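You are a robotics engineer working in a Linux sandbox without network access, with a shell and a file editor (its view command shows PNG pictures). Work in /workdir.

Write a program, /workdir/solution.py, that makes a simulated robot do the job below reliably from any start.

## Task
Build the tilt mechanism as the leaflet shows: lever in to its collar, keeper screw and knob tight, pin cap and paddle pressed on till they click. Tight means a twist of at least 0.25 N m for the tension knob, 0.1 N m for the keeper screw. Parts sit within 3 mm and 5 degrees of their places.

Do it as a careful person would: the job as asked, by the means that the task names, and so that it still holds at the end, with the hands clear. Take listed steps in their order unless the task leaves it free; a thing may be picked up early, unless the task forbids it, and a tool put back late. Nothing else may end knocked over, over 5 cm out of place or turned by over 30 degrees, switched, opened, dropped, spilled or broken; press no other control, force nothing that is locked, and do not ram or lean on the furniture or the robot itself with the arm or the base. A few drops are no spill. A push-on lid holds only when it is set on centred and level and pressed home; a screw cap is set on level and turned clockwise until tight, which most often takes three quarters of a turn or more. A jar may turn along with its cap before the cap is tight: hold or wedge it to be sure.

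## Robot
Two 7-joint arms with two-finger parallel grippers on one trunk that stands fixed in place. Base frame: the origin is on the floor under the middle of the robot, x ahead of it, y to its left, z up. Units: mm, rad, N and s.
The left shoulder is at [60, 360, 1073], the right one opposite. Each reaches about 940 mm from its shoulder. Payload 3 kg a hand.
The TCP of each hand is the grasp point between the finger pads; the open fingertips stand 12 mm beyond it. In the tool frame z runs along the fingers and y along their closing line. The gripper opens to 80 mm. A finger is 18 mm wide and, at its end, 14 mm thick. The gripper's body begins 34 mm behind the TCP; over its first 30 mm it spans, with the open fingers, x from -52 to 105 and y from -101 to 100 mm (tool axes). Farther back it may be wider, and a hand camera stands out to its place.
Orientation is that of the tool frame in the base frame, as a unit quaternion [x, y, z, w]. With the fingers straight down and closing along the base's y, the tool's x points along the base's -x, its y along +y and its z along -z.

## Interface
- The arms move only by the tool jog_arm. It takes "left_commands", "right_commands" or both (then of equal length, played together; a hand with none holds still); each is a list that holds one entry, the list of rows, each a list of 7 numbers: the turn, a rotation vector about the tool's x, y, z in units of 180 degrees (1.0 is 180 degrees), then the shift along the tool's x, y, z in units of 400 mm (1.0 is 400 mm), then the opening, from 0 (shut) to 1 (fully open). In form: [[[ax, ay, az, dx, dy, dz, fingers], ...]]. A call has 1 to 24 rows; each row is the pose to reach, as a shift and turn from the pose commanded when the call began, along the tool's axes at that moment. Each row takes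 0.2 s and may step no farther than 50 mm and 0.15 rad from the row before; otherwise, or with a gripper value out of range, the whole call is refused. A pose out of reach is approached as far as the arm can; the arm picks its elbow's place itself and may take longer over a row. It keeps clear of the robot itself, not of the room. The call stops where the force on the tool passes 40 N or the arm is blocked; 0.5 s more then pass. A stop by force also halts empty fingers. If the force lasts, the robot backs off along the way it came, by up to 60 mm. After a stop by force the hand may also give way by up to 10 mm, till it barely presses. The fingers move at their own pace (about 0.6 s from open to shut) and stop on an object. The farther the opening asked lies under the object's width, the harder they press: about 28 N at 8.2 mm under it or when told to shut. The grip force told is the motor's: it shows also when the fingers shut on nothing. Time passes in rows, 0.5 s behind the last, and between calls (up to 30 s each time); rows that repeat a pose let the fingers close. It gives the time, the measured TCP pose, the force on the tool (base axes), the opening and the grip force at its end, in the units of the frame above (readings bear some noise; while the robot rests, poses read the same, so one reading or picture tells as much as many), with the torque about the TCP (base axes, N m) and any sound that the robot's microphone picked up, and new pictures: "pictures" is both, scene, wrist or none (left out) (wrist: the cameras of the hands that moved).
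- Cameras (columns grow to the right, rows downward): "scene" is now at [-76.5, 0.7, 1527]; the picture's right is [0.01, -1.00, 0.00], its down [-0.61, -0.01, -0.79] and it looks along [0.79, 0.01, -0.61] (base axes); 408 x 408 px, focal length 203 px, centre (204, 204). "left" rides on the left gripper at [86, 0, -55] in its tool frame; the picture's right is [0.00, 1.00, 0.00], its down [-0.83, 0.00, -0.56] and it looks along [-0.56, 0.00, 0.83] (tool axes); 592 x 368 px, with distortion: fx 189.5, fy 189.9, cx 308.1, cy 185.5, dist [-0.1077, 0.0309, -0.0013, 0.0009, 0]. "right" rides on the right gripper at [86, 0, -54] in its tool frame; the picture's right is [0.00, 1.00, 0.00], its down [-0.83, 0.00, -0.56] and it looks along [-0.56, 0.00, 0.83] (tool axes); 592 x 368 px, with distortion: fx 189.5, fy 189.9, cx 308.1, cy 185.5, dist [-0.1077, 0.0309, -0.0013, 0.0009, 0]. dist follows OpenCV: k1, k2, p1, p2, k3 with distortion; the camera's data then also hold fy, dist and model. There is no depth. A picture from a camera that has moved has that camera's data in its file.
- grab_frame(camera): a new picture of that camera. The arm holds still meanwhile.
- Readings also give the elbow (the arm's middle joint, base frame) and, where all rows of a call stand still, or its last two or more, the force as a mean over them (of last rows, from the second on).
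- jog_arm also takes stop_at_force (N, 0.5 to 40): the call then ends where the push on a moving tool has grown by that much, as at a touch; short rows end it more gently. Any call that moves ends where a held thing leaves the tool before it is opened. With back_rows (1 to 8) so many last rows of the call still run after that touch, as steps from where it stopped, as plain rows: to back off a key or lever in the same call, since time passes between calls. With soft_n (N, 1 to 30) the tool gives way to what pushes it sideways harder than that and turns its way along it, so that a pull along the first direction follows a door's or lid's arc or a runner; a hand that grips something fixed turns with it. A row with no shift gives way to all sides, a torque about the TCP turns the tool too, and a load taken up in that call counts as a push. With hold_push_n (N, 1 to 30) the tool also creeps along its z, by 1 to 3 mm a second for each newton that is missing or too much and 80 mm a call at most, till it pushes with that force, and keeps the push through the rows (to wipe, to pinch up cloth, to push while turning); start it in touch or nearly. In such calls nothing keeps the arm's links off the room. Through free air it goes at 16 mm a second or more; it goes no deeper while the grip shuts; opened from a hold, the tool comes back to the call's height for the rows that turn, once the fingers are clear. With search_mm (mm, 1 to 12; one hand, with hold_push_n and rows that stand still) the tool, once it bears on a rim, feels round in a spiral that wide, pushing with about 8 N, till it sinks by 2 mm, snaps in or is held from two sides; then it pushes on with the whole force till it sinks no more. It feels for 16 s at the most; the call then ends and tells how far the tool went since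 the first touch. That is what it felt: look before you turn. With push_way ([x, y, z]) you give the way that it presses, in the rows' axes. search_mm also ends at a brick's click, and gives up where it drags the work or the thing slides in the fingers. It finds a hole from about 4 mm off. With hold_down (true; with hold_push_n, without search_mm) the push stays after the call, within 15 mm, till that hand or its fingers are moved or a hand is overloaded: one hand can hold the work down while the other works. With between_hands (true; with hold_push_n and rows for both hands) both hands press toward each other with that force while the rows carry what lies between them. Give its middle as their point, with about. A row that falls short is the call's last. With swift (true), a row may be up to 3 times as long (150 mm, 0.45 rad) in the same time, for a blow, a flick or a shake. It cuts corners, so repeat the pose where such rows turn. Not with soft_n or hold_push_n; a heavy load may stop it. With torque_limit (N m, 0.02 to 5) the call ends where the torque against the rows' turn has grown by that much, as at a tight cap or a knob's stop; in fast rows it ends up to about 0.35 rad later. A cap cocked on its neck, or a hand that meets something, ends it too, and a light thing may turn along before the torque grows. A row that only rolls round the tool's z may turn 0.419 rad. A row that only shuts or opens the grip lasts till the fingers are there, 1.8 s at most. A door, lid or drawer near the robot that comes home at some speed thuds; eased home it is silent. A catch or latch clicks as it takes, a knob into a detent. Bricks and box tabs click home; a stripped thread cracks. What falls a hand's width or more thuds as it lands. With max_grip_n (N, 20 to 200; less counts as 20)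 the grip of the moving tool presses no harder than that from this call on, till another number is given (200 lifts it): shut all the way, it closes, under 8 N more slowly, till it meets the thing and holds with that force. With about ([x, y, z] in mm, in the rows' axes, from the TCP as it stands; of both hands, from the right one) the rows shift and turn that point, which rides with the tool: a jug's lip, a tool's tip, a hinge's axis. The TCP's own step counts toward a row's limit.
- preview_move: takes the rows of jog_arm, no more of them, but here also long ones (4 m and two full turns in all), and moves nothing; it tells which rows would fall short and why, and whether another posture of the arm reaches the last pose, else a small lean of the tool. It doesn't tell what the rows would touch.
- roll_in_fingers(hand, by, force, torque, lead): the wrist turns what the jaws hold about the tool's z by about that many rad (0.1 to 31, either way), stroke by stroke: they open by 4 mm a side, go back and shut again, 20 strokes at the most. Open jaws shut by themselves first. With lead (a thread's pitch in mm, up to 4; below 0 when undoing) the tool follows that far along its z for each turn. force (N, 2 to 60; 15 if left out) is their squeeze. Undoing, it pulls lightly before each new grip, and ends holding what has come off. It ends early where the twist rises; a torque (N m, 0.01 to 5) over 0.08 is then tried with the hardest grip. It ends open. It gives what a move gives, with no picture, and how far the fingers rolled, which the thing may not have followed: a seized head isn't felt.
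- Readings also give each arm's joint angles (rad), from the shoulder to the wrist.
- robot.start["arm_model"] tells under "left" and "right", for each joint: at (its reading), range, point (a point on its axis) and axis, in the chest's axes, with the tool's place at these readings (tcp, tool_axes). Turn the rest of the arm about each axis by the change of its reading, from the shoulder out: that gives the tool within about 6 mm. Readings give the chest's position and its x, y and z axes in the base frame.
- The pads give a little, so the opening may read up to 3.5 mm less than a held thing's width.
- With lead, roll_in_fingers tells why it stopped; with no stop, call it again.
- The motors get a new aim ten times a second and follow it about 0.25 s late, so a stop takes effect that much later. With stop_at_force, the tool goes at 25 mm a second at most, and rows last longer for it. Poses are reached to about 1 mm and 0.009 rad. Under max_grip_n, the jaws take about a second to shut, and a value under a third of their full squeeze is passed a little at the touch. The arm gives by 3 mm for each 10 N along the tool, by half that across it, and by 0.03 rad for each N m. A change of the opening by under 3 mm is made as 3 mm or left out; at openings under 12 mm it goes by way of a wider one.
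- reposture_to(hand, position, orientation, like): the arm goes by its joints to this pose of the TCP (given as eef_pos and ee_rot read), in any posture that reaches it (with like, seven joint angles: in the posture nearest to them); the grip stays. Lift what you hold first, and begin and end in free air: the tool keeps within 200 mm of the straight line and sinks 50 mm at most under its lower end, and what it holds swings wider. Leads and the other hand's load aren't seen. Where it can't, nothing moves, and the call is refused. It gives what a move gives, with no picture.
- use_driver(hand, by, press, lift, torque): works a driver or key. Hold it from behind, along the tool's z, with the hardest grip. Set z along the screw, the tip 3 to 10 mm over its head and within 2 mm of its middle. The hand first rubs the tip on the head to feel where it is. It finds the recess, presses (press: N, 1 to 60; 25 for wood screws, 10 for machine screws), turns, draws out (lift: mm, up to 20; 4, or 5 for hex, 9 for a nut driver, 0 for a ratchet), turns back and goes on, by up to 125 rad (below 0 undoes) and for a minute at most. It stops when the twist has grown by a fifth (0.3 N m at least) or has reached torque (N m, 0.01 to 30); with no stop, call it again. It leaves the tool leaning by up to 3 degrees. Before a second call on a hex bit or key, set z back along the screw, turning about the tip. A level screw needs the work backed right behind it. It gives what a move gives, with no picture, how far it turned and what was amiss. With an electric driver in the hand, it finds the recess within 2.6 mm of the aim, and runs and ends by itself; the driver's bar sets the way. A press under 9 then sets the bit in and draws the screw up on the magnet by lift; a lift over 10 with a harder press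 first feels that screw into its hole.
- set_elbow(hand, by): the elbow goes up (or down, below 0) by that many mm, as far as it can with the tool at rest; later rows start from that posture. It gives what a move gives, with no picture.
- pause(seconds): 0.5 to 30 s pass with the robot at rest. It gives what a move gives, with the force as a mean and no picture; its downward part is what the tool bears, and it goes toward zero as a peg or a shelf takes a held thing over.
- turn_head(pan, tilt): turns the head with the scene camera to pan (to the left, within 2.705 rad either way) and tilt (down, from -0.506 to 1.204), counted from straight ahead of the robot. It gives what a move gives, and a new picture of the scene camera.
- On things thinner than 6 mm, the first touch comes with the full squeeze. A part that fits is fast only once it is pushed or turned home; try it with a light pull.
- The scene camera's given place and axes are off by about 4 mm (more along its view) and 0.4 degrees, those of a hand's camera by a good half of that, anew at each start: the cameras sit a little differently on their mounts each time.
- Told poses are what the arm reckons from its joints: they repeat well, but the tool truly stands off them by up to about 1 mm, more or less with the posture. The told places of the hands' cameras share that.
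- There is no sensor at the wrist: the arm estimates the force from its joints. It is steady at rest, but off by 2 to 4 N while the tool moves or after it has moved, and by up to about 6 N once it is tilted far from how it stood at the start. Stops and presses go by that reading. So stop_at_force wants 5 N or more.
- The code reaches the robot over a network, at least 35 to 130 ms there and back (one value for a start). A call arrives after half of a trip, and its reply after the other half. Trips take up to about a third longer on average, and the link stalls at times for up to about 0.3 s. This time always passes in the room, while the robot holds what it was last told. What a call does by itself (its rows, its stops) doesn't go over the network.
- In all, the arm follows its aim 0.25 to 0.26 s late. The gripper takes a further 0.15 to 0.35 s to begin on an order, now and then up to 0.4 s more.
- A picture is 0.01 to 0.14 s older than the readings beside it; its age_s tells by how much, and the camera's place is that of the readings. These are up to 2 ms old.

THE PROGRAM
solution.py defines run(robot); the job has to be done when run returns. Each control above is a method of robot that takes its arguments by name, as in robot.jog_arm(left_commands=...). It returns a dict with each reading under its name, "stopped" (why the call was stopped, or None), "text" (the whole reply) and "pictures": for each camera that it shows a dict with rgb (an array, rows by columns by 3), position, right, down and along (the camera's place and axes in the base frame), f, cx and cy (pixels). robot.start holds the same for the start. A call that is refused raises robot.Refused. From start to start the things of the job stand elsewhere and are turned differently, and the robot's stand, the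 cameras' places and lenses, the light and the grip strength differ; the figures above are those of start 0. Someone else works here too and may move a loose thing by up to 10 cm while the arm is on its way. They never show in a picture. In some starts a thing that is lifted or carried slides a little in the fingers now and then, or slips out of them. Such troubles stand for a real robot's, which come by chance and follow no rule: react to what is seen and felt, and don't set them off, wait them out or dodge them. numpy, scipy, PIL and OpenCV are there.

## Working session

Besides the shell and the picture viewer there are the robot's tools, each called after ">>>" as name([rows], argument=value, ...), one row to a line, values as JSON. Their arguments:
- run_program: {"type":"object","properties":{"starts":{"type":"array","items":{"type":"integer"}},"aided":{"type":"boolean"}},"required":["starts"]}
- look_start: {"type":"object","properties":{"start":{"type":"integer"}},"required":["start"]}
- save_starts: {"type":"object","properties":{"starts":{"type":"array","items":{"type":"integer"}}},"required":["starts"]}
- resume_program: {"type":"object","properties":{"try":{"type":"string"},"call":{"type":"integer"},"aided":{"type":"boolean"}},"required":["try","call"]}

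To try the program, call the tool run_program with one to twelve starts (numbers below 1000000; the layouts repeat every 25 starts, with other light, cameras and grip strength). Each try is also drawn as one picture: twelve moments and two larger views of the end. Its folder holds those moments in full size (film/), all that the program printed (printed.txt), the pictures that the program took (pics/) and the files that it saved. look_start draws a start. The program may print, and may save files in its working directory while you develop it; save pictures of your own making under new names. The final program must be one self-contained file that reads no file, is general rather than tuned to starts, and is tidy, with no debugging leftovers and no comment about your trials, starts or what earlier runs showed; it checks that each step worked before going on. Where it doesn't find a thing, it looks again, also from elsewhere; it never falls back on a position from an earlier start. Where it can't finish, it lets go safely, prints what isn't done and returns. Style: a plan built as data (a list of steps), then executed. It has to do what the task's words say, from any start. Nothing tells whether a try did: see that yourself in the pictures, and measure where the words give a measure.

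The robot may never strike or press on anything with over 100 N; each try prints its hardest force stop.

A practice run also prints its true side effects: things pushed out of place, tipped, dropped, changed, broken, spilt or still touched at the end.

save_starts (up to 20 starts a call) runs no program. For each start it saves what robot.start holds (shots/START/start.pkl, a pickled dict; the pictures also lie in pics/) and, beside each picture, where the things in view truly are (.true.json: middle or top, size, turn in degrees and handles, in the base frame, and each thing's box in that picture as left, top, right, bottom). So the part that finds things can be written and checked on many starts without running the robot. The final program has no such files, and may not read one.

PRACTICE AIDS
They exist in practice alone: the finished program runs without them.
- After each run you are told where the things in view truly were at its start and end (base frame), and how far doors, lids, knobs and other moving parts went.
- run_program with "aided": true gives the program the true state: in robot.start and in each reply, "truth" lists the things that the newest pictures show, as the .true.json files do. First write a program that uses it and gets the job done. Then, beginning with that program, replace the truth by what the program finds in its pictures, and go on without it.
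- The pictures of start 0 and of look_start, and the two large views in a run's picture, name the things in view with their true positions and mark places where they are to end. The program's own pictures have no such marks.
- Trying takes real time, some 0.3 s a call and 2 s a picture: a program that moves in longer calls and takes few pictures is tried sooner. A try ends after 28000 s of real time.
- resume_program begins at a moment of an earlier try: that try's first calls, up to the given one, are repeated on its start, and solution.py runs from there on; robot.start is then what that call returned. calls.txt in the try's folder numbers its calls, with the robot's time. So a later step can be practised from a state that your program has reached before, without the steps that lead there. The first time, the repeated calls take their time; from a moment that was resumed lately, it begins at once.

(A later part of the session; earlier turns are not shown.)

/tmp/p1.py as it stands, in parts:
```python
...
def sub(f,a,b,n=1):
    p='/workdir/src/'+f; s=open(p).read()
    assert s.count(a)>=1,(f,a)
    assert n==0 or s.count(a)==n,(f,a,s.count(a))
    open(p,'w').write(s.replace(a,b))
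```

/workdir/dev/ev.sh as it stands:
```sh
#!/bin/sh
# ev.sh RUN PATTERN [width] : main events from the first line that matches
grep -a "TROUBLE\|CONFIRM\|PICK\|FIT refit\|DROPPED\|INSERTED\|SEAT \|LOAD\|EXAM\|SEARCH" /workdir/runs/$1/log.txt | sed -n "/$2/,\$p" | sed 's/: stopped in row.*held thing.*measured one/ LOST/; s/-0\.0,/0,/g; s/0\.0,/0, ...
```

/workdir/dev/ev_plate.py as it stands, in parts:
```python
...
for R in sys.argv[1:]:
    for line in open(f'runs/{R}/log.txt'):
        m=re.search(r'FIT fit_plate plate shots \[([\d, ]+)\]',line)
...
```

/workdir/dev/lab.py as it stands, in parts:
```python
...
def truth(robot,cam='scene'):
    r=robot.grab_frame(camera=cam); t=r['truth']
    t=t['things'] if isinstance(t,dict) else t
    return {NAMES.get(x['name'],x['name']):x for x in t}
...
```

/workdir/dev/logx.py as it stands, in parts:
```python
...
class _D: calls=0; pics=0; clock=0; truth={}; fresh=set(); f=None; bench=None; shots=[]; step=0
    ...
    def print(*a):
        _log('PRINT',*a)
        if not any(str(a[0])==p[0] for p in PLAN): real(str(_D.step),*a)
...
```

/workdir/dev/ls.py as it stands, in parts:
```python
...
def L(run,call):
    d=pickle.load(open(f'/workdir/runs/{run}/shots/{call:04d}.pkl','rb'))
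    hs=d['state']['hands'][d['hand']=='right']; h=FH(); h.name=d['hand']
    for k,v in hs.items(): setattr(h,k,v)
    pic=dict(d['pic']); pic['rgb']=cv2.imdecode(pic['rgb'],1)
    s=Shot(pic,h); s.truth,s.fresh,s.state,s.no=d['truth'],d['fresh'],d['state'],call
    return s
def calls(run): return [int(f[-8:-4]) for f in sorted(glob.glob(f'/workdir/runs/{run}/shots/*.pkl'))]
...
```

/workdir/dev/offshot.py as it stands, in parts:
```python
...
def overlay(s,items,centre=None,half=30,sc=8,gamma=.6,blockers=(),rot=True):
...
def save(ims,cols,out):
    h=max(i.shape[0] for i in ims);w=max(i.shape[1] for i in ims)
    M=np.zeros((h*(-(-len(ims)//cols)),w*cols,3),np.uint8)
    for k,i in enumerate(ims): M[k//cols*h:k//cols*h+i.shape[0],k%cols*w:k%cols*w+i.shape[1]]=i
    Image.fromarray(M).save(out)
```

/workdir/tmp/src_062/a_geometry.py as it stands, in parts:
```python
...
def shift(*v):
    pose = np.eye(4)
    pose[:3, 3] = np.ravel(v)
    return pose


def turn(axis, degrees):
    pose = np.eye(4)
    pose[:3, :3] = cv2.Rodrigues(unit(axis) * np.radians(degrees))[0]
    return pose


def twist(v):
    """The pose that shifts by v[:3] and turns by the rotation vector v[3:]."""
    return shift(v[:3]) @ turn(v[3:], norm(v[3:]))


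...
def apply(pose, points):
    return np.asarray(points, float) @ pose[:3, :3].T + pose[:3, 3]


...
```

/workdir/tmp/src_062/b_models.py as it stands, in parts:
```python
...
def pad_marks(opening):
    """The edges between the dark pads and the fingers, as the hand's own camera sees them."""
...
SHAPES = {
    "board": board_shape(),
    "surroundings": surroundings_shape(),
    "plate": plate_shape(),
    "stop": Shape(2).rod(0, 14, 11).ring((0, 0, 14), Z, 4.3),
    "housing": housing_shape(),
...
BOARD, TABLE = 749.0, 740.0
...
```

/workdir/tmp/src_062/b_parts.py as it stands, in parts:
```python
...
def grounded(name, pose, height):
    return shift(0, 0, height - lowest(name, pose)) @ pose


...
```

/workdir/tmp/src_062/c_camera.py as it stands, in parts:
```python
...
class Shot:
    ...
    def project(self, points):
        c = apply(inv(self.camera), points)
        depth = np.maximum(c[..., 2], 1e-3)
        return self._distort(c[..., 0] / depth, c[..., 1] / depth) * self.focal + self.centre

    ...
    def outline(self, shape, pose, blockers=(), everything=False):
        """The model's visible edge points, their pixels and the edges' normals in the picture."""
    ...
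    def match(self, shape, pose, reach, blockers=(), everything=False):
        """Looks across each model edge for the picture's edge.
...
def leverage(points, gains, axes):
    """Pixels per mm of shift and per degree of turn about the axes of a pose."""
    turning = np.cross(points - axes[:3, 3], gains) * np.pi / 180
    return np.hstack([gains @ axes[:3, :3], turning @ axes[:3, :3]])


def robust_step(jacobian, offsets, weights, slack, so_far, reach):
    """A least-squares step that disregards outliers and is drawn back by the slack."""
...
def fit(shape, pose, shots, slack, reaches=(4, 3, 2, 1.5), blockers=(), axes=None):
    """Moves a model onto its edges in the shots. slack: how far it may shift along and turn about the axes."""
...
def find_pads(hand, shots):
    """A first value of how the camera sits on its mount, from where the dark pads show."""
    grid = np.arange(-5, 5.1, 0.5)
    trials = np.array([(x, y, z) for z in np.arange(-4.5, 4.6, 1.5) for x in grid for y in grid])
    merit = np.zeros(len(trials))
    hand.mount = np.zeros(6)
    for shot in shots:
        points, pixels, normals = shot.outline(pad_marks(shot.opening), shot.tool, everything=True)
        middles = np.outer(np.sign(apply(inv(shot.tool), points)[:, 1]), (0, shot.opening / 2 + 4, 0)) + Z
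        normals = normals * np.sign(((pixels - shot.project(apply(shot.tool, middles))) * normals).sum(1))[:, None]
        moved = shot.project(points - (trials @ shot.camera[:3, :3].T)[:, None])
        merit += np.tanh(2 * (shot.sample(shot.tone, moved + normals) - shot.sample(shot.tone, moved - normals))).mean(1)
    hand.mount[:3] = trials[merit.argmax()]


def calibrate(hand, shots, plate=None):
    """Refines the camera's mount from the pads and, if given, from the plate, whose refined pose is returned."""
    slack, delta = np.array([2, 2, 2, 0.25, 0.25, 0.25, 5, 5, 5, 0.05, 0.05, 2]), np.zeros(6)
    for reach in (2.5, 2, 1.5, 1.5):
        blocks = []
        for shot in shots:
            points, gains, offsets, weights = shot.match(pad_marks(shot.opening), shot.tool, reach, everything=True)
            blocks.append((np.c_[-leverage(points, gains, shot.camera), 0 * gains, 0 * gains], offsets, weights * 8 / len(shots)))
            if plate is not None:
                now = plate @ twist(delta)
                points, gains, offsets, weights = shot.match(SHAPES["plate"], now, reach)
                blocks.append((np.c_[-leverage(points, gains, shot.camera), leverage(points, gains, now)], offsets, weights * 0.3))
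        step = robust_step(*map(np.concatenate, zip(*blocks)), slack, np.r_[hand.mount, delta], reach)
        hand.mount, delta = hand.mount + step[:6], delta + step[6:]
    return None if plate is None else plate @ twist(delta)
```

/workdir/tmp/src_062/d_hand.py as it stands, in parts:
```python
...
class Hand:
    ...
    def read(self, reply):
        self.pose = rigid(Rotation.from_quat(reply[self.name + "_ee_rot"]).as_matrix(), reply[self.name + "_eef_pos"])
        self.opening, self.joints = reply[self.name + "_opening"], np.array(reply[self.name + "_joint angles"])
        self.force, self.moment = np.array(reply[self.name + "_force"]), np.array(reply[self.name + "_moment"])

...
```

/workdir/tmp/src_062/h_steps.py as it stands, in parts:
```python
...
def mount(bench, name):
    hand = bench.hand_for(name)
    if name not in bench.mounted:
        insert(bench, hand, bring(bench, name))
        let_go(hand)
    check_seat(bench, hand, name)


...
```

View /tmp/o1.png

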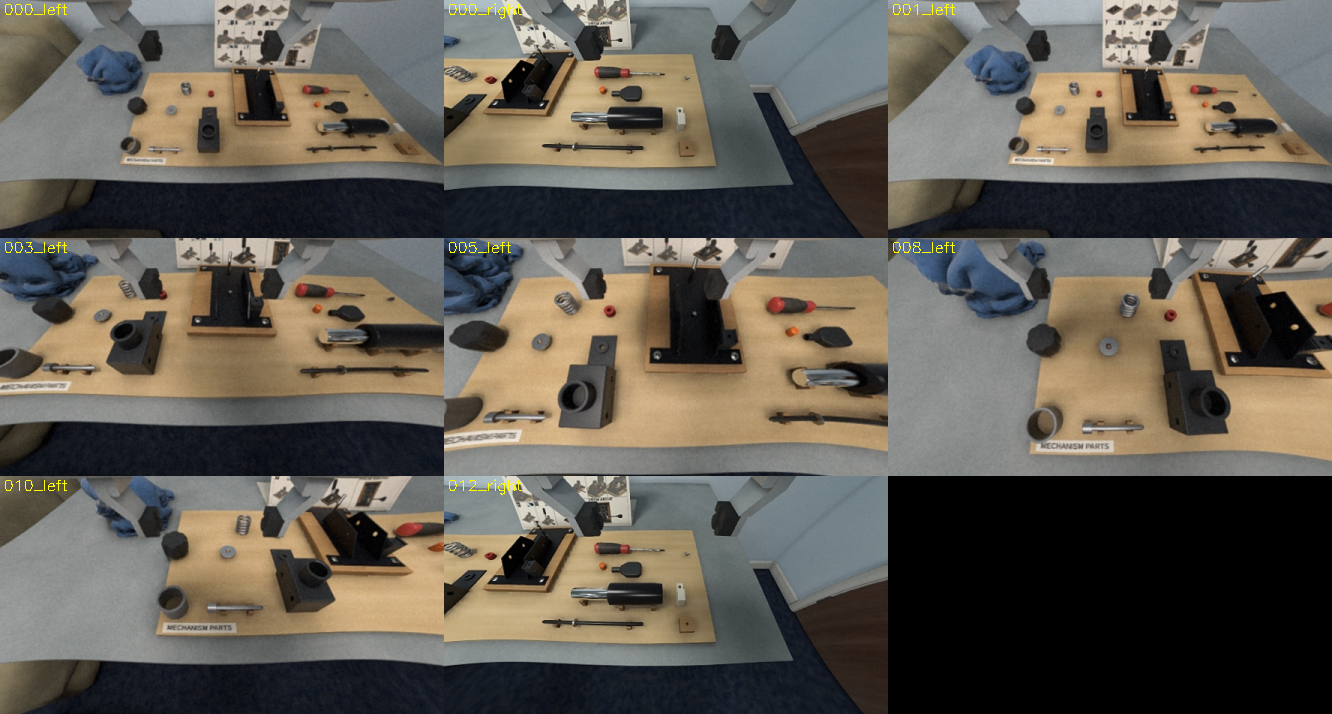

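```bash
cd /workdir; export OMP_NUM_THREADS=1; cat dev/offshot.py | sed -n 1,60p; cat > /tmp/q.py <<'E'
exec(open('dev/ls.py').read())
R='063_start108'
cs=calls(R); print(cs[:70])
for c in cs[:4]+[c for c in cs if 150<c<172]:
    s=L(R,c); print(c,s.hand.name,np.round(s.hand.mount,2),s.opening, s.truth['plate']['centre'],s.truth['plate']['yaw'],'plate' in s.fresh)
E
python3 /tmp/q.py
```

```text
"""load saved pictures as Shots: exec after off.py"""
from PIL import Image, ImageDraw
class FakeHand:
    shapes={}
    shape=Hand.shape
def loadshot(path,mount=None,opening=80):
    path=path.replace('.png','').replace('.json','')
    d=json.load(open(path+'.json')); d['rgb']=np.array(Image.open(path+'.png').convert('RGB'))
    h=FakeHand(); h.mount=np.zeros(6) if mount is None else mount; h.opening=opening
    c=shift(d['position']); c[:3,:3]=Rotation.from_matrix(np.column_stack([d['right'],d['down'],d['along']])).as_matrix()
    lens=shift(86,0,-54.5); lens[:3,:3]=Rotation.from_matrix(np.array([[0,1,0],[-.829,0,-.559],[-.559,0,.829]]).T).as_matrix()
    h.pose=c@inv(lens)
    return Shot(d,h)
def overlay(s,items,centre=None,half=30,sc=8,gamma=.6,blockers=(),rot=True):
    if centre is None: x0=y0=0; H,W=s.rgb.shape[:2]
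    else:
        c=s.project(np.array([centre],float))[0]; x0,y0=int(c[0])-half,int(c[1])-half; H=W=2*half
    M=np.array([[sc,0,-(x0-.5)*sc-.5],[0,sc,-(y0-.5)*sc-.5]],float)
    im=cv2.warpAffine((255*(s.rgb/255)**gamma).astype(np.uint8),M,(int(W*sc),int(H*sc)),flags=cv2.INTER_CUBIC)
    for k,(sh,p) in enumerate(items):
        _,px,_=s.outline(sh,p,blockers)
        for q in np.clip(np.nan_to_num(px@M[:,:2].T+M[:,2]),-9999,9999): cv2.circle(im,(int(round(q[0])),int(round(q[1]))),1 if sc>3 else 0,[(0,255,0),(255,0,255),(0,255,255),(255,255,0)][k%4],-1)
    return im[::-1,::-1].copy() if rot else im
def save(ims,cols,out):
    h=max(i.shape[0] for i in ims);w=max(i.shape[1] for i in ims)
    M=np.zeros((h*(-(-len(ims)//cols)),w*cols,3),np.uint8)
    for k,i in enumerate(ims): M[k//cols*h:k//cols*h+i.shape[0],k%cols*w:k%cols*w+i.shape[1]]=i
    Image.fromarray(M).save(out)
[1, 3, 5, 7, 9, 11, 13, 15, 17, 19, 22, 24, 26, 28, 30, 32, 34, 36, 38, 40, 43, 45, 47, 49, 51, 53, 55, 57, 59, 61, 63, 65, 68, 70, 72, 74, 76, 78, 80, 82, 85, 87, 89, 91, 93, 95, 97, 99, 101, 103, 105, 107, 109, 111, 113, 115, 117, 119, 122, 131, 133, 136, 142, 148, 151, 153, 155, 157, 160, 162]
1 left [0. 0. 0. 0. 0. 0.] 80.1 [822.0, 128.0, 790.0] -91.0 True
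3 left [0. 0. 0. 0. 0. 0.] 80.1 [822.0, 128.0, 790.0] -91.0 True
5 left [0. 0. 0. 0. 0. 0.] 80.1 [822.0, 128.0, 790.0] -91.0 True
7 left [0. 0. 0. 0. 0. 0.] 80.1 [822.0, 128.0, 790.0] -91.0 True
151 right [0.8 1.6 2.7 0.  0.1 0.1] 80.1 [704.0, 156.0, 790.0] -100.0 True
153 right [0.8 1.6 2.7 0.  0.1 0.1] 80.1 [704.0, 156.0, 790.0] -100.0 True
155 right [0.8 1.6 2.7 0.  0.1 0.1] 80.1 [704.0, 156.0, 790.0] -100.0 True
157 right [0.8 1.6 2.7 0.  0.1 0.1] 80.1 [704.0, 156.0, 790.0] -100.0 True
160 left [ 1.3  1.7 -3.6 -0.1  0.2  0.2] 80.1 [704.0, 156.0, 790.0] -100.0 True
162 left [ 1.3  1.7 -3.6 -0.1  0.2  0.2] 80.1 [704.0, 156.0, 790.0] -100.0 True
164 left [ 1.3  1.7 -3.6 -0.1  0.2  0.2] 80.1 [704.0, 156.0, 790.0] -100.0 True
166 left [ 1.3  1.7 -3.6 -0.1  0.2  0.2] 80.1 [704.0, 156.0, 790.0] -100.0 True
168 left [ 1.3  1.7 -3.6 -0.1  0.2  0.2] 80.1 [704.0, 156.0, 790.0] -100.0 True
170 left [ 1.3  1.7 -3.6 -0.1  0.2  0.2] 80.1 [704.0, 156.0, 790.0] -100.0 True
```

```bash
cd /workdir; export OMP_NUM_THREADS=1; cat > /tmp/q.py <<'E'
exec(open('dev/ls.py').read())
R='063_start108'
ims=[]
for c in (160,162,164,166):
    s=L(R,c); s.hand.mount=np.array([1.28, 2.04, -3.57, 0.12, 0.18, 0.22]); t=s.truth['plate']
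    P=shift(t['centre'][0],t['centre'][1],749)@turn(Z,t['yaw']+90)
    im=overlay(s,[(SHAPES['plate'],P)],sc=1.5)
    ims.append(im[40:])
save(ims,2,'/tmp/o.png')
E
python3 /tmp/q.py
```

```text
(no output)
```

View /tmp/o.png

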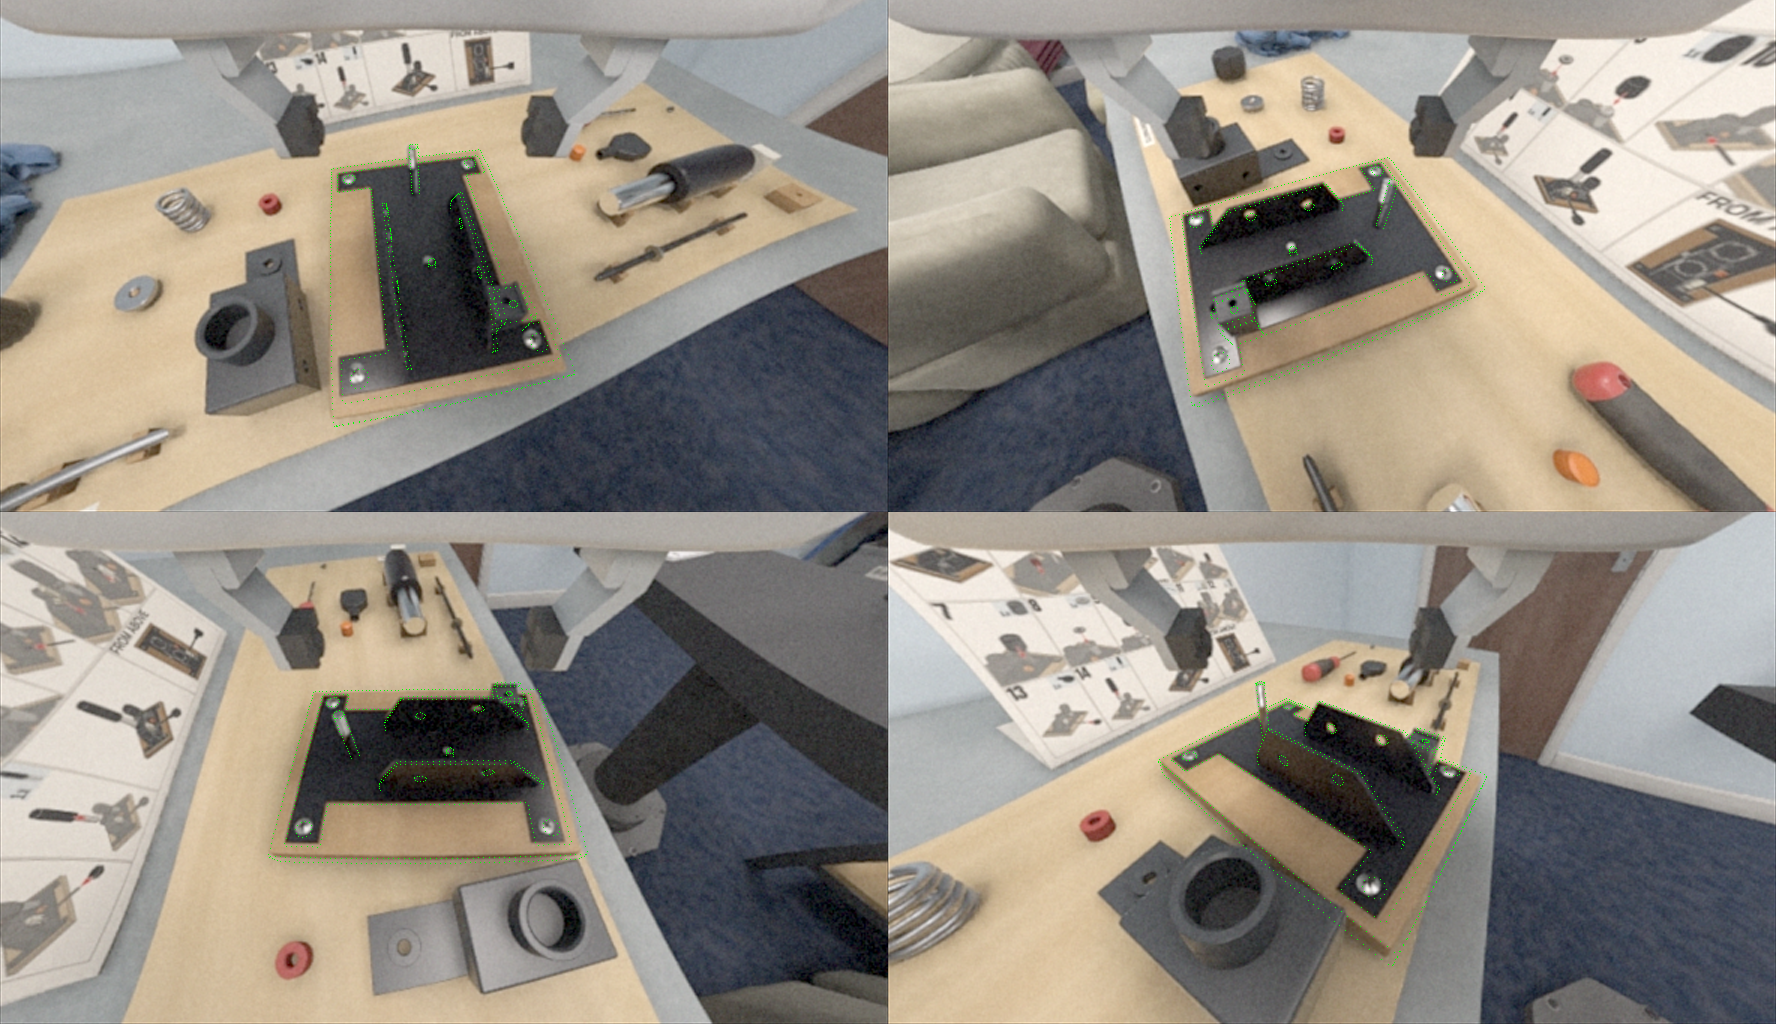

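```bash
cd /workdir; export OMP_NUM_THREADS=1; cat > /tmp/q.py <<'E'
exec(open('dev/ls.py').read())
R='063_start108'
S=[L(R,c) for c in (160,162,164,166,168,170)]
h=S[0].hand
for s in S: s.hand=h
t=S[0].truth['plate']; P=shift(t['centre'][0],t['centre'][1],749)@turn(Z,t['yaw']+90)
def solve(m0):
    h.mount=np.array(m0,float); delta=np.zeros(6)
    slack=np.array([9,9,9,1,1,1,1,1,1,.05,.05,1])
    for reach in (8,6,4,3,2,1.5,1.5):
        bl=[]
        for s in S:
            now=P@twist(delta); p,g,o,w=s.match(SHAPES['plate'],now,reach)
            bl.append((np.c_[-leverage(p,g,s.camera),leverage(p,g,now)],o,w))
        J,o,w=map(np.concatenate,zip(*bl)); st=robust_step(J,o,w,slack,np.r_[h.mount,delta],reach)
        h.mount,delta=h.mount+st[:6],delta+st[6:]
    return h.mount.round(2),delta.round(1),(w*np.exp(-((o-J@st)/.7)**2)).sum()/len(w)
for m in ([0,0,0,0,0,0],[1.3,2,-3.6,0,0,0],[0,0,-8,0,0,0]): print(solve(m))
m=solve([0,0,-8,0,0,0])[0]
ims=[]
for mm in (m,np.array([1.28, 2.04, -3.57, 0.12, 0.18, 0.22])):
  h.mount=mm
  for s in (S[0],):
    for side in (1,-1):
        c=apply(s.tool,(0,side*45,2))
        x=s.project(np.array([c]))[0]; 
        im=overlay(s,[],centre=c,half=28,sc=8,rot=False)
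        _,px,_=s.outline(pad_marks(s.opening),s.tool,everything=True)
        x0,y0=int(x[0])-28,int(x[1])-28
        for q in px: cv2.circle(im,(int((q[0]-x0+.5)*8),int((q[1]-y0+.5)*8)),2,(0,255,0),-1)
        ims.append(im[::-1,::-1])
save(ims,4,'/tmp/o.png')
E
python3 /tmp/q.py; grep -ah "MOUNT" runs/06[03]_start*/log.txt | awk '$1>30' | sed 's/.*MOUNT//; s/err.*//' | python3 -c "
import sys,numpy as np
a=np.array([eval(l[l.index('['):]) for l in sys.stdin]); print(len(a),a.mean(0).round(2),a.std(0).round(2),a.min(0),a.max(0))"
```

```text
(array([ 0.4, -1.3, -8. , -0.1, -0.1,  0.2]), array([-0.1,  1.3, -2.3,  0. , -0. , -0.5]), np.float64(0.5007225489166793))
(array([ 0.4, -1.3, -8. , -0.1, -0.1,  0.2]), array([-0.1,  1.3, -2.3,  0. , -0. , -0.5]), np.float64(0.5004498581089274))
(array([ 0.4, -1.3, -8. , -0.1, -0.1,  0.2]), array([-0.1,  1.3, -2.3,  0. , -0. , -0.5]), np.float64(0.5004272462509137))
56 [ 0.06  0.98 -1.17  0.01  0.13 -0.05] [1.6  1.24 2.86 0.14 0.21 0.14] [-2.93 -2.21 -7.15 -0.4  -0.31 -0.47] [3.64 3.66 4.61 0.37 0.61 0.26]
```

View /tmp/o.png

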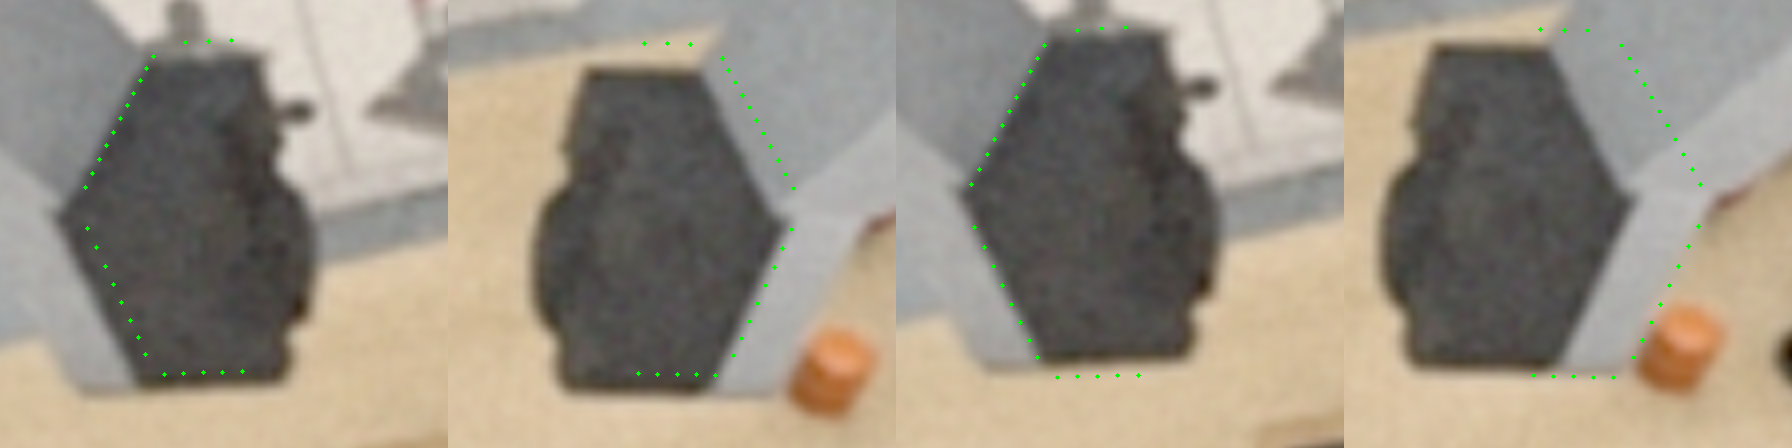

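```bash
cd /workdir; export OMP_NUM_THREADS=1; cat /tmp/p1.py; cat > /tmp/e.py <<'E'
exec(open('/tmp/p1.py').read())
sub('c_camera.py','''    grid = np.arange(-5, 5.1, 0.5)
    trials = np.array([(x, y, z) for z in np.arange(-4.5, 4.6, 1.5) for x in grid for y in grid])
''','''    grid = np.arange(-8, 8.1, 0.5)
    trials = np.array([(x, y, z) for z in np.arange(-13, 12, 1.0) for x in grid for y in grid])
''')
sub('c_camera.py','np.array([2, 2, 2, 0.25, 0.25, 0.25, 5, 5, 5, 0.05, 0.05, 2])','np.array([2, 2, 3, 0.25, 0.25, 0.25, 5, 5, 5, 0.05, 0.05, 2])')
E
python3 /tmp/e.py; cat > /tmp/q.py <<'E'
exec(open('dev/ls.py').read())
import re,time,sys
rs=sorted(glob.glob('runs/0[456][0389]_start*/shots'))[int(sys.argv[1])::2]
for d in rs:
    R=d.split('/')[1]; cs=calls(R)
    lines=[l for l in open(f'runs/{R}/log.txt',errors='ignore') if 'MOUNT' in l]
    if len(lines)<4 or cs[0]!=1: continue
    out=[]
    for name,cc in (('left',cs[:5]),('right',cs[5:10])):
        S=[L(R,c) for c in cc]; h=S[0].hand; assert h.name==name
        for s in S: s.hand=h
        t=time.time(); find_pads(h,S[:3]); t=time.time()-t; m0=h.mount.copy(); calibrate(h,S)
        ms=[np.array(eval(l[l.index('['):l.index(']')+1])) for l in lines if 'MOUNT '+name in l]
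        d0=h.mount-ms[0]; d1=h.mount-ms[-1]
        if abs(d0[:3]).max()>.35 or abs(d1[:3]).max()>1.5: print(R,name,'grid',m0[:3],'new',h.mount.round(1)[:3],'old',ms[0][:3],'final',ms[-1][:3],'%.1fs'%t,flush=True)
print('done',len(rs))
E
python3 /tmp/q.py 0 > /tmp/a.txt 2>&1 & python3 /tmp/q.py 1 > /tmp/b.txt 2>&1; wait; cat /tmp/a.txt /tmp/b.txt
```

```text
import re
def sub(f,a,b,n=1):
    p='/workdir/src/'+f; s=open(p).read()
    assert s.count(a)>=1,(f,a)
    assert n==0 or s.count(a)==n,(f,a,s.count(a))
    open(p,'w').write(s.replace(a,b))
063_start108 left grid [-1.   0.5 -8. ] new [-0.9  0.2 -8.2] old [ 1.3  1.7 -3.6] final [ 1.3  2.  -3.6] 0.4s
done 33
063_start109 left grid [-1.   2.5 -7. ] new [-1.   2.6 -6.9] old [-1.   2.6 -6.5] final [-2.2  2.7 -7. ] 0.3s
done 32
```

```bash
cd /workdir; export OMP_NUM_THREADS=1; cat > /tmp/q.py <<'E'
exec(open('dev/ls.py').read())
R='063_start108'
S=[L(R,c) for c in (160,162,164,166)]
h=S[0].hand
for s in S: s.hand=h
t=S[0].truth['plate']; P=shift(t['centre'][0],t['centre'][1],749)@turn(Z,t['yaw']+90)
h.mount=np.array([-.9,.2,-8.2,0,0,0])
f=fit(SHAPES['plate'],P,S,(2,2,1,0,0,1),axes=P); print(f.support,(f.pose-P)[:3,3])
p=calibrate(h,S,grounded('plate',f.pose,BOARD)); print(h.mount.round(2),(p-P)[:3,3])
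f=fit(SHAPES['plate'],P,S,(2,2,1,0,0,1),axes=P); print(f.support,(f.pose-P)[:3,3])
E
python3 /tmp/q.py; sh dev/ev.sh 063_start20 "PICK screw" 170 | head -50
```

```text
0.3871524580823513 [-0.2  0.6 -0.3]
[-2.2  0.8 -8.4  0.3  0.5 -0.2] [ 0.   1.  -1.6]
0.49701423471382866 [ 0.   1.1 -1.6]
 439 1052.7 PICK screw right grip 1 w 5 lean 25 cost 7.2 to [616.4,-413.9,742.3]
 447 1078.1 TROUBLE the right hand did not get hold of the screw set_screw>mount>bring>fetch>pick>pick
 451 1086.7 SEAT keeper True true-in-plate [-57.9,-45.8,59.0] want [-59.2,-45.5,57.8]
 460 1106.9 EXAM screw sup 0.41 n 0 err[3.5,-0.8,8.8] tilt 28
 460 1106.9 CONFIRM screw True err[3.5,-0.8,8.8] tilt 28 z [0,0,-1.0]
 460 1106.9 PICK screw right grip 1 w 5 lean 25 cost 7.4 to [616.4,-413.9,742.3]
 467 1124.2 TROUBLE the right hand did not get hold of the screw set_screw>mount>bring>fetch>pick>pick
 470 1130.3 SEAT keeper True true-in-plate [-57.9,-45.8,59.0] want [-59.2,-45.5,57.8]
 479 1150.5 EXAM screw sup 0.42 n 0 err[3.5,-0.8,8.8] tilt 28
 479 1150.5 CONFIRM screw True err[3.5,-0.8,8.8] tilt 28 z [0,0,-1.0]
 479 1150.5 PICK screw right grip 1 w 5 lean 25 cost 7.4 to [616.4,-413.9,742.3]
 486 1168.3 TROUBLE the right hand did not get hold of the screw set_screw>mount>bring>fetch>pick>pick
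 489 1175.2 SEAT keeper True true-in-plate [-57.9,-45.8,59.0] want [-59.2,-45.5,57.8]
 498 1195.4 EXAM screw sup 0.40 n 0 err[3.5,-0.8,8.8] tilt 28
 498 1195.4 SEARCH screw 0.41 err[3.7,-0.7,8.8] tilt 28 | 0.05 err[22.7,-36.7,-0.2] tilt 28 | 0.03 err[8.7,28.8,8.8] tilt 28
 498 1195.4 CONFIRM screw True err[3.7,-0.7,8.8] tilt 28 z [0,0,-1.0]
 498 1195.4 PICK screw right grip 1 w 5 lean 25 cost 7.5 to [616.4,-413.9,742.3]
 508 1223.2 TROUBLE the right hand did not get hold of the screw set_screw>mount>bring>fetch>pick>pick
 511 1230.9 SEAT keeper True true-in-plate [-57.9,-45.8,59.0] want [-59.2,-45.5,57.8]
 521 1253.2 EXAM screw sup 0.22 n 0 err[3.7,0.3,0.2] tilt 76
 521 1253.2 SEARCH screw 0.52 err[0.3,0.4,0.2] tilt 76 | 0.07 err[4.8,25.4,3.8] tilt 76 | 0.03 err[12.8,-21.6,12.8] tilt 76
 521 1253.2 CONFIRM screw True err[0.3,0.4,0.2] tilt 76 z [0.25,-0.94,0.24]
 521 1253.2 PICK screw right grip S w 17 lean 0 cost 8.2 to [613.6,-403.6,742.3]
 533 1277.9 LOAD screw moved [0,0,0.0] err[0.8,-1.0,-1.2] tilt 83
 546 1308.7 EXAM screw sup 0.40 n 0 err[-0.2,0.9,0.2] tilt 76
 546 1308.7 CONFIRM screw True err[-0.2,0.9,0.2] tilt 76 z [-0.69,-0.69,0.24]
 546 1308.7 PICK screw right grip 0 w 10 lean 0 cost 1.0 to [623.0,122.6,795.5]
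 558 1333.8 LOAD screw moved [0,0,-2.0] err[0.7,-1.0,0.2] tilt 3
 560 1338.4 INSERTED screw True in seat frame [0.4,0.2,7.1]
 566 1351.2 SEAT screw True true-in-plate [-74.2,-45.6,61.0] want [-75.3,-45.5,54.3]
 568 1352.4 SEAT keeper True true-in-plate [-58.1,-44.8,59.0] want [-59.2,-45.5,57.8]
 572 1360.1 EXAM screwdriver sup 0.48 n 359 err[0,0.1,-5.1] tilt 0
 572 1360.1 CONFIRM screwdriver True err[0,0.1,-5.2] tilt 0 z [0.01,1.0,0.07]
 572 1360.1 PICK screwdriver right grip 0 w 33 lean 22 cost 0.6 to [680,-130,920.0]
 576 1366.3 FIT refit screwdriver shots [576] sup 0.22 n 79 moved [0,1.3,0.0] turned [0,0,1.2] err[0.1,1.4,-5.2] tilt 0
 582 1376.1 LOAD screwdriver moved [0.1,-1.5,1.6] err[0.5,2.8,-3.0] tilt 34
 684 1640.7 LOAD screwdriver moved [0.1,0.4,-0.1] err[0.3,2.1,-3.0] tilt 35
 695 1665.1 LOAD screwdriver moved [0.2,-0.4,1.3] err[0.3,-2.7,-2.1] tilt 2
 703 1681.0 EXAM screwdriver sup 0.47 n 354 err[0.1,0.7,-5.1] tilt 0
 703 1681.0 CONFIRM screwdriver True err[0.1,0.7,-5.3] tilt 0 z [-0.02,1.0,0.07]
 705 1685.5 SEAT lever True true-in-plate [-45.7,-69.0,50.0] want [-46.2,-69.0,52.0]
 710 1693.3 EXAM paddle sup 0.48 n 237 err[0.6,0.3,-0.5] tilt 90
 710 1693.3 CONFIRM paddle True err[0.6,0.3,-0.3] tilt 90 z [-0.01,-1.0,-0.0]
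 710 1693.3 PICK paddle right grip 2 w 15 lean 5 cost 1.4 to [634.5,6.5,796.4]
 713 1697.4 FIT refit paddle shots [713] sup 0.40 n 108 moved [0.1,-0.6,-0.0] turned [0,0,0.5] err[0.7,-0.3,-0.3] tilt 90
 725 1725.4 LOAD paddle moved [0.1,0.6,0.1] err[0,-0.2,-0.7] tilt 91
 729 1733.3 INSERTED paddle True in seat frame [-0.8,-0.1,0.3]
 749 1774.8 SEAT paddle True true-in-plate [-44.7,-195.7,48.0] want [-46.2,-195.8,52.0]
 753 1782.5 EXAM gas lift sup 0.50 n 143 err[0,-0.1,-0.9] tilt 90
 753 1782.5 CONFIRM gas lift True err[0,-0.1,-0.9] tilt 90 z [0,-1.0,-0.01]
```

```bash
cd /workdir; cat src/d_hand.py; grep -ac "held thing" runs/0[456][0389]_start*/log.txt | awk -F: '{s+=$2} END{print s}'
```

```text
# ---------------------------------------------------------------- arms

class Arm:
    """The kinematics of one arm, for many postures at once."""

    def __init__(self, model, chest):
        self.at, self.limits = np.array(model["at"]), np.array(model["range"])
        self.limits[3, 0] = max(self.limits[3, 0], 0.5)
        self.axes, self.points = unit(model["axis"]) @ chest[:3, :3].T, apply(chest, model["point"])
        self.tool = chest @ rigid(np.transpose(model["tool_axes"]), model["tcp"])
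        self.cross = np.array([np.cross(np.eye(3), axis) for axis in self.axes])

    def forward(self, joints):
        """The tool's poses, and the joints' axes and points."""
        n = len(joints)
        rotation, origin = np.tile(np.eye(3), (n, 1, 1)), np.zeros((n, 3))
        axes, points = np.zeros((n, 7, 3)), np.zeros((n, 7, 3))
        for j, k in enumerate(self.cross):
            t = (joints[:, j] - self.at[j])[:, None, None]
            axes[:, j], points[:, j] = rotation @ self.axes[j], rotation @ self.points[j] + origin
            rotation = rotation @ (np.eye(3) + np.sin(t) * k + (1 - np.cos(t)) * (k @ k))
            origin = points[:, j] - rotation @ self.points[j]
        poses = np.tile(np.eye(4), (n, 1, 1))
        poses[:, :3, :3], poses[:, :3, 3] = rotation, origin
        return poses @ self.tool, axes, points

    def solve(self, goals, seeds, rounds=30):
        """Joint angles for the goals, found from the seeds, and whether each goal is reached."""
        joints = np.array(np.broadcast_to(seeds, (len(goals), 7)), float)
        low, high = self.limits[:, 0] + 0.04, self.limits[:, 1] - 0.04
        for _ in range(rounds):
            poses, axes, points = self.forward(joints)
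            error = np.c_[(goals[:, :3, 3] - poses[:, :3, 3]) / 300,
                          np.radians(rotvec(goals[:, :3, :3] @ poses[:, :3, :3].transpose(0, 2, 1)))]
            if norm(error).max() < 1e-3:
                break
            jacobian = np.concatenate([np.cross(axes, poses[:, None, :3, 3] - points) / 300, axes], 2).transpose(0, 2, 1)
            ease = np.tile([1, 1, 0.35, 1, 1, 1, 1], (len(goals), 1))
            for _ in range(2):
                eased = (jacobian * ease[:, None]).transpose(0, 2, 1)
                step = (eased @ np.linalg.solve(jacobian @ eased + 1e-3 * np.eye(6), error[..., None]))[..., 0]
                ease = ease * ~(((joints <= low) & (step < 0)) | ((joints >= high) & (step > 0)))
            step *= np.minimum(1, 0.4 / np.maximum(np.abs(step).max(1), 1e-9))[:, None]
            joints = np.clip(joints + step, low, high)
        return joints, norm(error) < 4e-3

    def links(self, joints):
        """Points along the forearm and the wrist of each posture; the arm is about 60 mm thick around them."""
        points = self.forward(joints)[2]
        return np.stack([points[:, 3] + share * (points[:, 4] - points[:, 3]) for share in np.linspace(0.2, 1, 7)], 1)

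    def awkward(self, joints):
        room = np.minimum(joints - self.limits[:, 0], self.limits[:, 1] - joints)
        cost = (np.maximum(1 - room / 0.45, 0) ** 2).sum(1) * 4 + np.maximum(np.abs(joints[:, 2]) - 0.3, 0) * 2
        return cost + 0.1 * np.abs(joints[:, 6]) + 0.2 * np.abs(joints[:, 4]) + 0.4 * np.maximum(1.4 - joints[:, 3], 0)

    def strain(self, goals):
        """For each goal how awkward its easiest posture is (infinite if there is none), and that posture."""
        goals = np.array(goals)
        seeds = [(0.2, 0.4, 0.1, 1.6, 0, 1.1, roll) for roll in (0.4, -2.2)]
        joints, reached = self.solve(np.concatenate([goals] * len(seeds)), np.repeat(seeds, len(goals), 0))
        cost = np.where(reached, self.awkward(joints), np.inf).reshape(len(seeds), -1)
        return cost.min(0), joints.reshape(len(seeds), -1, 7)[cost.argmin(0), np.arange(len(goals))]


class Hand:
    """One arm's gripper and camera, and the plain motions."""

    shapes = {}

    def __init__(self, robot, name):
        self.robot, self.name, self.side = robot, name, 1 if name == "left" else -1
        chest = rigid(np.transpose(robot.start["chest axes"]), robot.start["chest position"])
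        self.arm = Arm(robot.start["arm_model"][name], chest)
        self.mount, self.wood = np.zeros(6), np.array([185.0, 157, 117])
        self.other = None
        self.held = self.move = self.grip = None  # the part in the fingers, the move planned for it, and the grip as measured
        self.lost = False  # whether the robot has told of a loss since the fingers last moved
        self.sounds, self.barred = [], []  # barred: poses that the hand failed to get to
        self.read(robot.start)
        self.aim, self.asked = self.pose, min(self.opening, 80)  # what the robot was last told
        self.doubt = np.zeros(2)  # the variance of the aim's place and turn, in units of that of one reading
        self.lens = inv(self.pose) @ camera_pose(robot.start["pictures"][name])

    def read(self, reply):
        self.pose = rigid(Rotation.from_quat(reply[self.name + "_ee_rot"]).as_matrix(), reply[self.name + "_eef_pos"])
        self.opening, self.joints = reply[self.name + "_opening"], np.array(reply[self.name + "_joint angles"])
        self.force, self.moment = np.array(reply[self.name + "_force"]), np.array(reply[self.name + "_moment"])

    def call(self, control, **arguments):
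        try:
            reply = getattr(self.robot, control)(**arguments)
        except self.robot.Refused as refusal:
            raise Trouble(f"the robot refused a call: {refusal}") from refusal
        self.read(reply)
        self.other.read(reply)
        self.lost |= "left the tool" in (reply["stopped"] or "")
        self.sounds += [line for line in reply["text"].splitlines() if line.startswith("heard")]
        return reply

    def work(self, control, **arguments):
        """Calls one of the controls that move the hand by themselves."""
        reply = self.call(control, hand=self.name, **arguments)
        self.aim, self.doubt = self.pose, np.ones(2)
        return reply

    @property
    def drift(self):
        """How far the upper arm has wandered round its own axis."""
        return abs(self.joints[2])

    def reposture(self, goal):
        self.work("reposture_to", position=goal[:3, 3].tolist(), like=self.arm.strain([goal])[1][0].tolist(),
                  orientation=Rotation.from_matrix(goal[:3, :3]).as_quat().tolist())

    def shape(self, opening=None):
        key = int(round(self.opening if opening is None else opening))
        if key not in self.shapes:
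            self.shapes[key] = gripper_shape(key)
            self.shapes[key].front = copy.copy(self.shapes[key])
            self.shapes[key].front.solids = self.shapes[key].solids[:5]
        return self.shapes[key]

    def look(self):
        picture = self.robot.grab_frame(camera=self.name)["pictures"][self.name]
        self.pose = camera_pose(picture) @ inv(self.lens)
        return Shot(picture, self)

    def rows(self, poses, openings=None, partner=None, **options):
        """Runs through the poses, one a row, till they are done or a call is stopped. partner: the other hand's."""
        jobs = [(self, poses, openings or [self.asked] * len(poses))]
        jobs += [(self.other, partner, [self.other.asked] * len(poses))] if partner else []
        for first in range(0, len(poses), 24):
            commands, last = {}, min(first + 24, len(poses)) - 1
            for hand, goals, widths in jobs:
                steps = [inv(hand.aim) @ goal for goal in goals[first:last + 1]]
                rows = [[*(rotvec(step) / 180), *(step[:3, 3] / 400), np.clip(width / 80, 0, 1)]
                        for step, width in zip(steps, widths[first:])]
                commands[hand.name + "_commands"] = [np.array(rows).tolist()]
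            reply = self.call("jog_arm", **commands, **options)
            row = re.search(r"row (\d+)", reply["stopped"] or "")
            for hand, goals, widths in jobs:
                hand.asked = widths[last]
                hand.track([hand.aim, *goals[first:last + 1]][:int(row[1]) + 1 if row else None], reply["stopped"])
            if reply["stopped"] or self.short_of(poses[last]):
                break
        return reply

    def track(self, poses, stopped):
        """Rows count from the commanded pose, which is not told: reckons it from the rows run and the readings."""
        a, b = poses[-2:]
        way, moved = b[:3, 3] - a[:3, 3], apart(poses[0], b)
        self.aim = blend(a, b, np.clip((self.pose - a)[:3, 3] @ way / (way @ way + 0.01), -3, 1)) if stopped else b
        self.doubt += (bool(stopped) + self.doubt[1] * (moved / 100) ** 2 + 0.02, 0.002)
        askew = norm(rotvec(inv(self.aim) @ self.pose)) > 1.5 + 3 * norm(self.moment)
        if askew or self.short_of(self.aim) or "now the measured one" in (stopped or ""):
            self.aim, self.doubt = self.pose, np.ones(2)
        elif moved > 2 and norm(self.force) < 4.5:
            gain = self.doubt / (self.doubt + 1)
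            place = blend(self.aim, self.pose, gain[0])[:3, 3]
            self.aim, self.doubt = blend(self.aim, self.pose, gain[1]), self.doubt * (1 - gain)
            self.aim[:3, 3] = place

    def route(self, goals, step=40, degrees=7.5, start=None):
        """Rows along straight lines through the goals."""
        poses, last = [], self.aim if start is None else start
        for goal in goals:
            n = max(norm(goal[:3, 3] - last[:3, 3]) / step, norm(rotvec(inv(last) @ goal)) / degrees) - 1e-6
            poses += [blend(last, goal, share) for share in np.linspace(0, 1, int(np.ceil(n)) + 1)[1:]]
            last = goal
        return poses

    def sweep(self, start, goal, joints):
        """Rows along a straight line, the wrist rolling the way that its joints allow; the last joints, or None."""
        leaning = swing(start[:3, 2], goal[:3, 2])
        lean, roll = rotvec(leaning), heading(inv(leaning @ start) @ goal)
        rolls = np.array([roll, roll - 360 * np.sign(roll)])

        def between(roll, share):
            pose = turn(lean, norm(lean) * share) @ start @ turn(Z, roll * share)
            pose[:3, 3] = start[:3, 3] + share * (goal[:3, 3] - start[:3, 3])
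            return pose

        cost, misses = np.abs(rolls) / 360, np.zeros(2)
        for share in np.linspace(0, 1, 9):
            joints, reached = self.arm.solve(np.array([between(r, share) for r in rolls]), joints, 14)
            cost, misses = cost + self.arm.awkward(joints) * (1 if share == 1 else 0.3), misses + ~reached
        best = (cost + 20 * misses).argmin()
        n = int(max(norm(goal[:3, 3] - start[:3, 3]) / 30, (norm(lean) + abs(rolls[best])) / 8)) + 1
        return [between(rolls[best], share) for share in np.linspace(0, 1, n + 1)[1:]], None if misses[best] else joints[best]

    def line(self, *goals, step=40, rest=0, **options):
        return self.rows(self.route(goals, step) + [goals[-1]] * rest or [goals[-1]], **options)

    def miss(self, goal):
        return apart(self.pose, goal)

    def failures(self, goal):
        return sum(apart(goal, pose) < 10 for pose in self.barred)

    def short_of(self, goal):
        """Whether the tool is farther from the goal than the arm's give explains."""
        return self.miss(goal) > 5 + 0.5 * norm(self.force)

    def feel(self, *goals, force=6, step=2):
        """Goes slowly through the goals; tells whether a touch or a loss stopped it."""
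        return bool(self.line(*goals, step=step, stop_at_force=force)["stopped"])

    def rise(self, height):
        """Lifts the tool after a downward push, under which the arm has given."""
        self.aim = shift(0, 0, (self.pose - self.aim)[2, 3] - 0.3 * self.force[2]) @ self.aim
        self.line(shift(0, 0, height + 0.3 * self.force[2]) @ self.aim, step=4)

    def fingers(self, opening):
        if abs(min(opening, 80) - self.asked) > 0.5:
            self.rows([self.aim] * 3, [min(opening, 80)] * 3)
            self.lost = False

    def bears(self, grip):
        """Whether the load is still there, with the opening that the grip should have."""
        return not self.lost and max(grip.width - grip.doubt - 4.5, 0.8) < self.opening < grip.width + 3

    def pinches(self):
        """Whether anything at all is left between the fingers once they have come to rest."""
        self.rows([self.aim] * 6)
        return self.bears(self.grip) or self.opening > self.grip.squeeze + 2.5
101
```

```bash
cd /workdir; for r in 100 102 105; do echo == $r; grep -n -a "held thing\|left the tool" runs/061_start$r/calls.txt | cut -c1-220 | head; cat runs/061_start$r/printed.txt | grep -a -v "^[a-z]" | uniq -c| head -12; done; head -c 600 runs/061_start100/calls.txt
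```

```text
== 100
      1   trouble: the left hand did not get hold of the stop
      1   trouble: the right hand did not get through: stopped in row 5 (right hand): the held thing left the tool; the commanded pose is now the measured one
      6   trouble: the screw is not to be found
      1 Not done: set the keeper screw in its hole; tighten the keeper screw; put the screwdriver back; press the paddle on; stand the gas lift in the socket; take the hands away
== 102
      1   trouble: the left hand did not get through: stopped in row 9 (left hand): the held thing left the tool; the commanded pose is now the measured one
      1   trouble: the left hand did not get through: stopped in row 4 (left hand): the held thing left the tool; the commanded pose is now the measured one
      5   trouble: the left hand did not get hold of the spring
      1 Not done: set the spring over the stud; set the sleeve over the spring; lay the washer on the spring; screw the tension knob on tight; push the lever in to its collar; set the keeper over the lever; set the keeper screw in its hole; tighten the keeper screw; put the screwdriver back; press the paddle on; stand the gas lift in the socket; take the hands away
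== 105
      1   trouble: the left hand did not get through: stopped in row 6 (left hand): the held thing left the tool; the commanded pose is now the measured one
      1   trouble: the right hand did not get through: stopped in row 8 (right hand): the held thing left the tool; the commanded pose is now the measured one
      6   trouble: the paddle is not to be found
      1 Not done: press the paddle on; stand the gas lift in the socket; take the hands away
1 0.1 s grab_frame
2 1.9 s jog_arm
3 1.9 s grab_frame
4 3.1 s jog_arm
5 3.2 s grab_frame
6 5.2 s jog_arm
7 5.3 s grab_frame
8 6.8 s jog_arm
9 7.1 s grab_frame
10 8.9 s jog_arm
11 9.1 s grab_frame
12 11.1 s jog_arm
13 11.1 s grab_frame
14 12.3 s jog_arm
15 12.4 s grab_frame
16 14.4 s jog_arm
17 14.5 s grab_frame
18 16.7 s jog_arm
19 16.7 s grab_frame
20 19.3 s jog_arm
21 42.4 s jog_arm
22 42.5 s grab_frame
23 45.5 s jog_arm
24 45.6 s grab_frame
25 47.4 s jog_arm
26 49.1 s jog_arm
27 49.2 s grab_frame
28 51.9 s jog_arm
29 53.4 s jog_arm
30 55.0 s jog_arm
31 57.3 s jog_arm
32 61.4 s jog_arm
33 61
```

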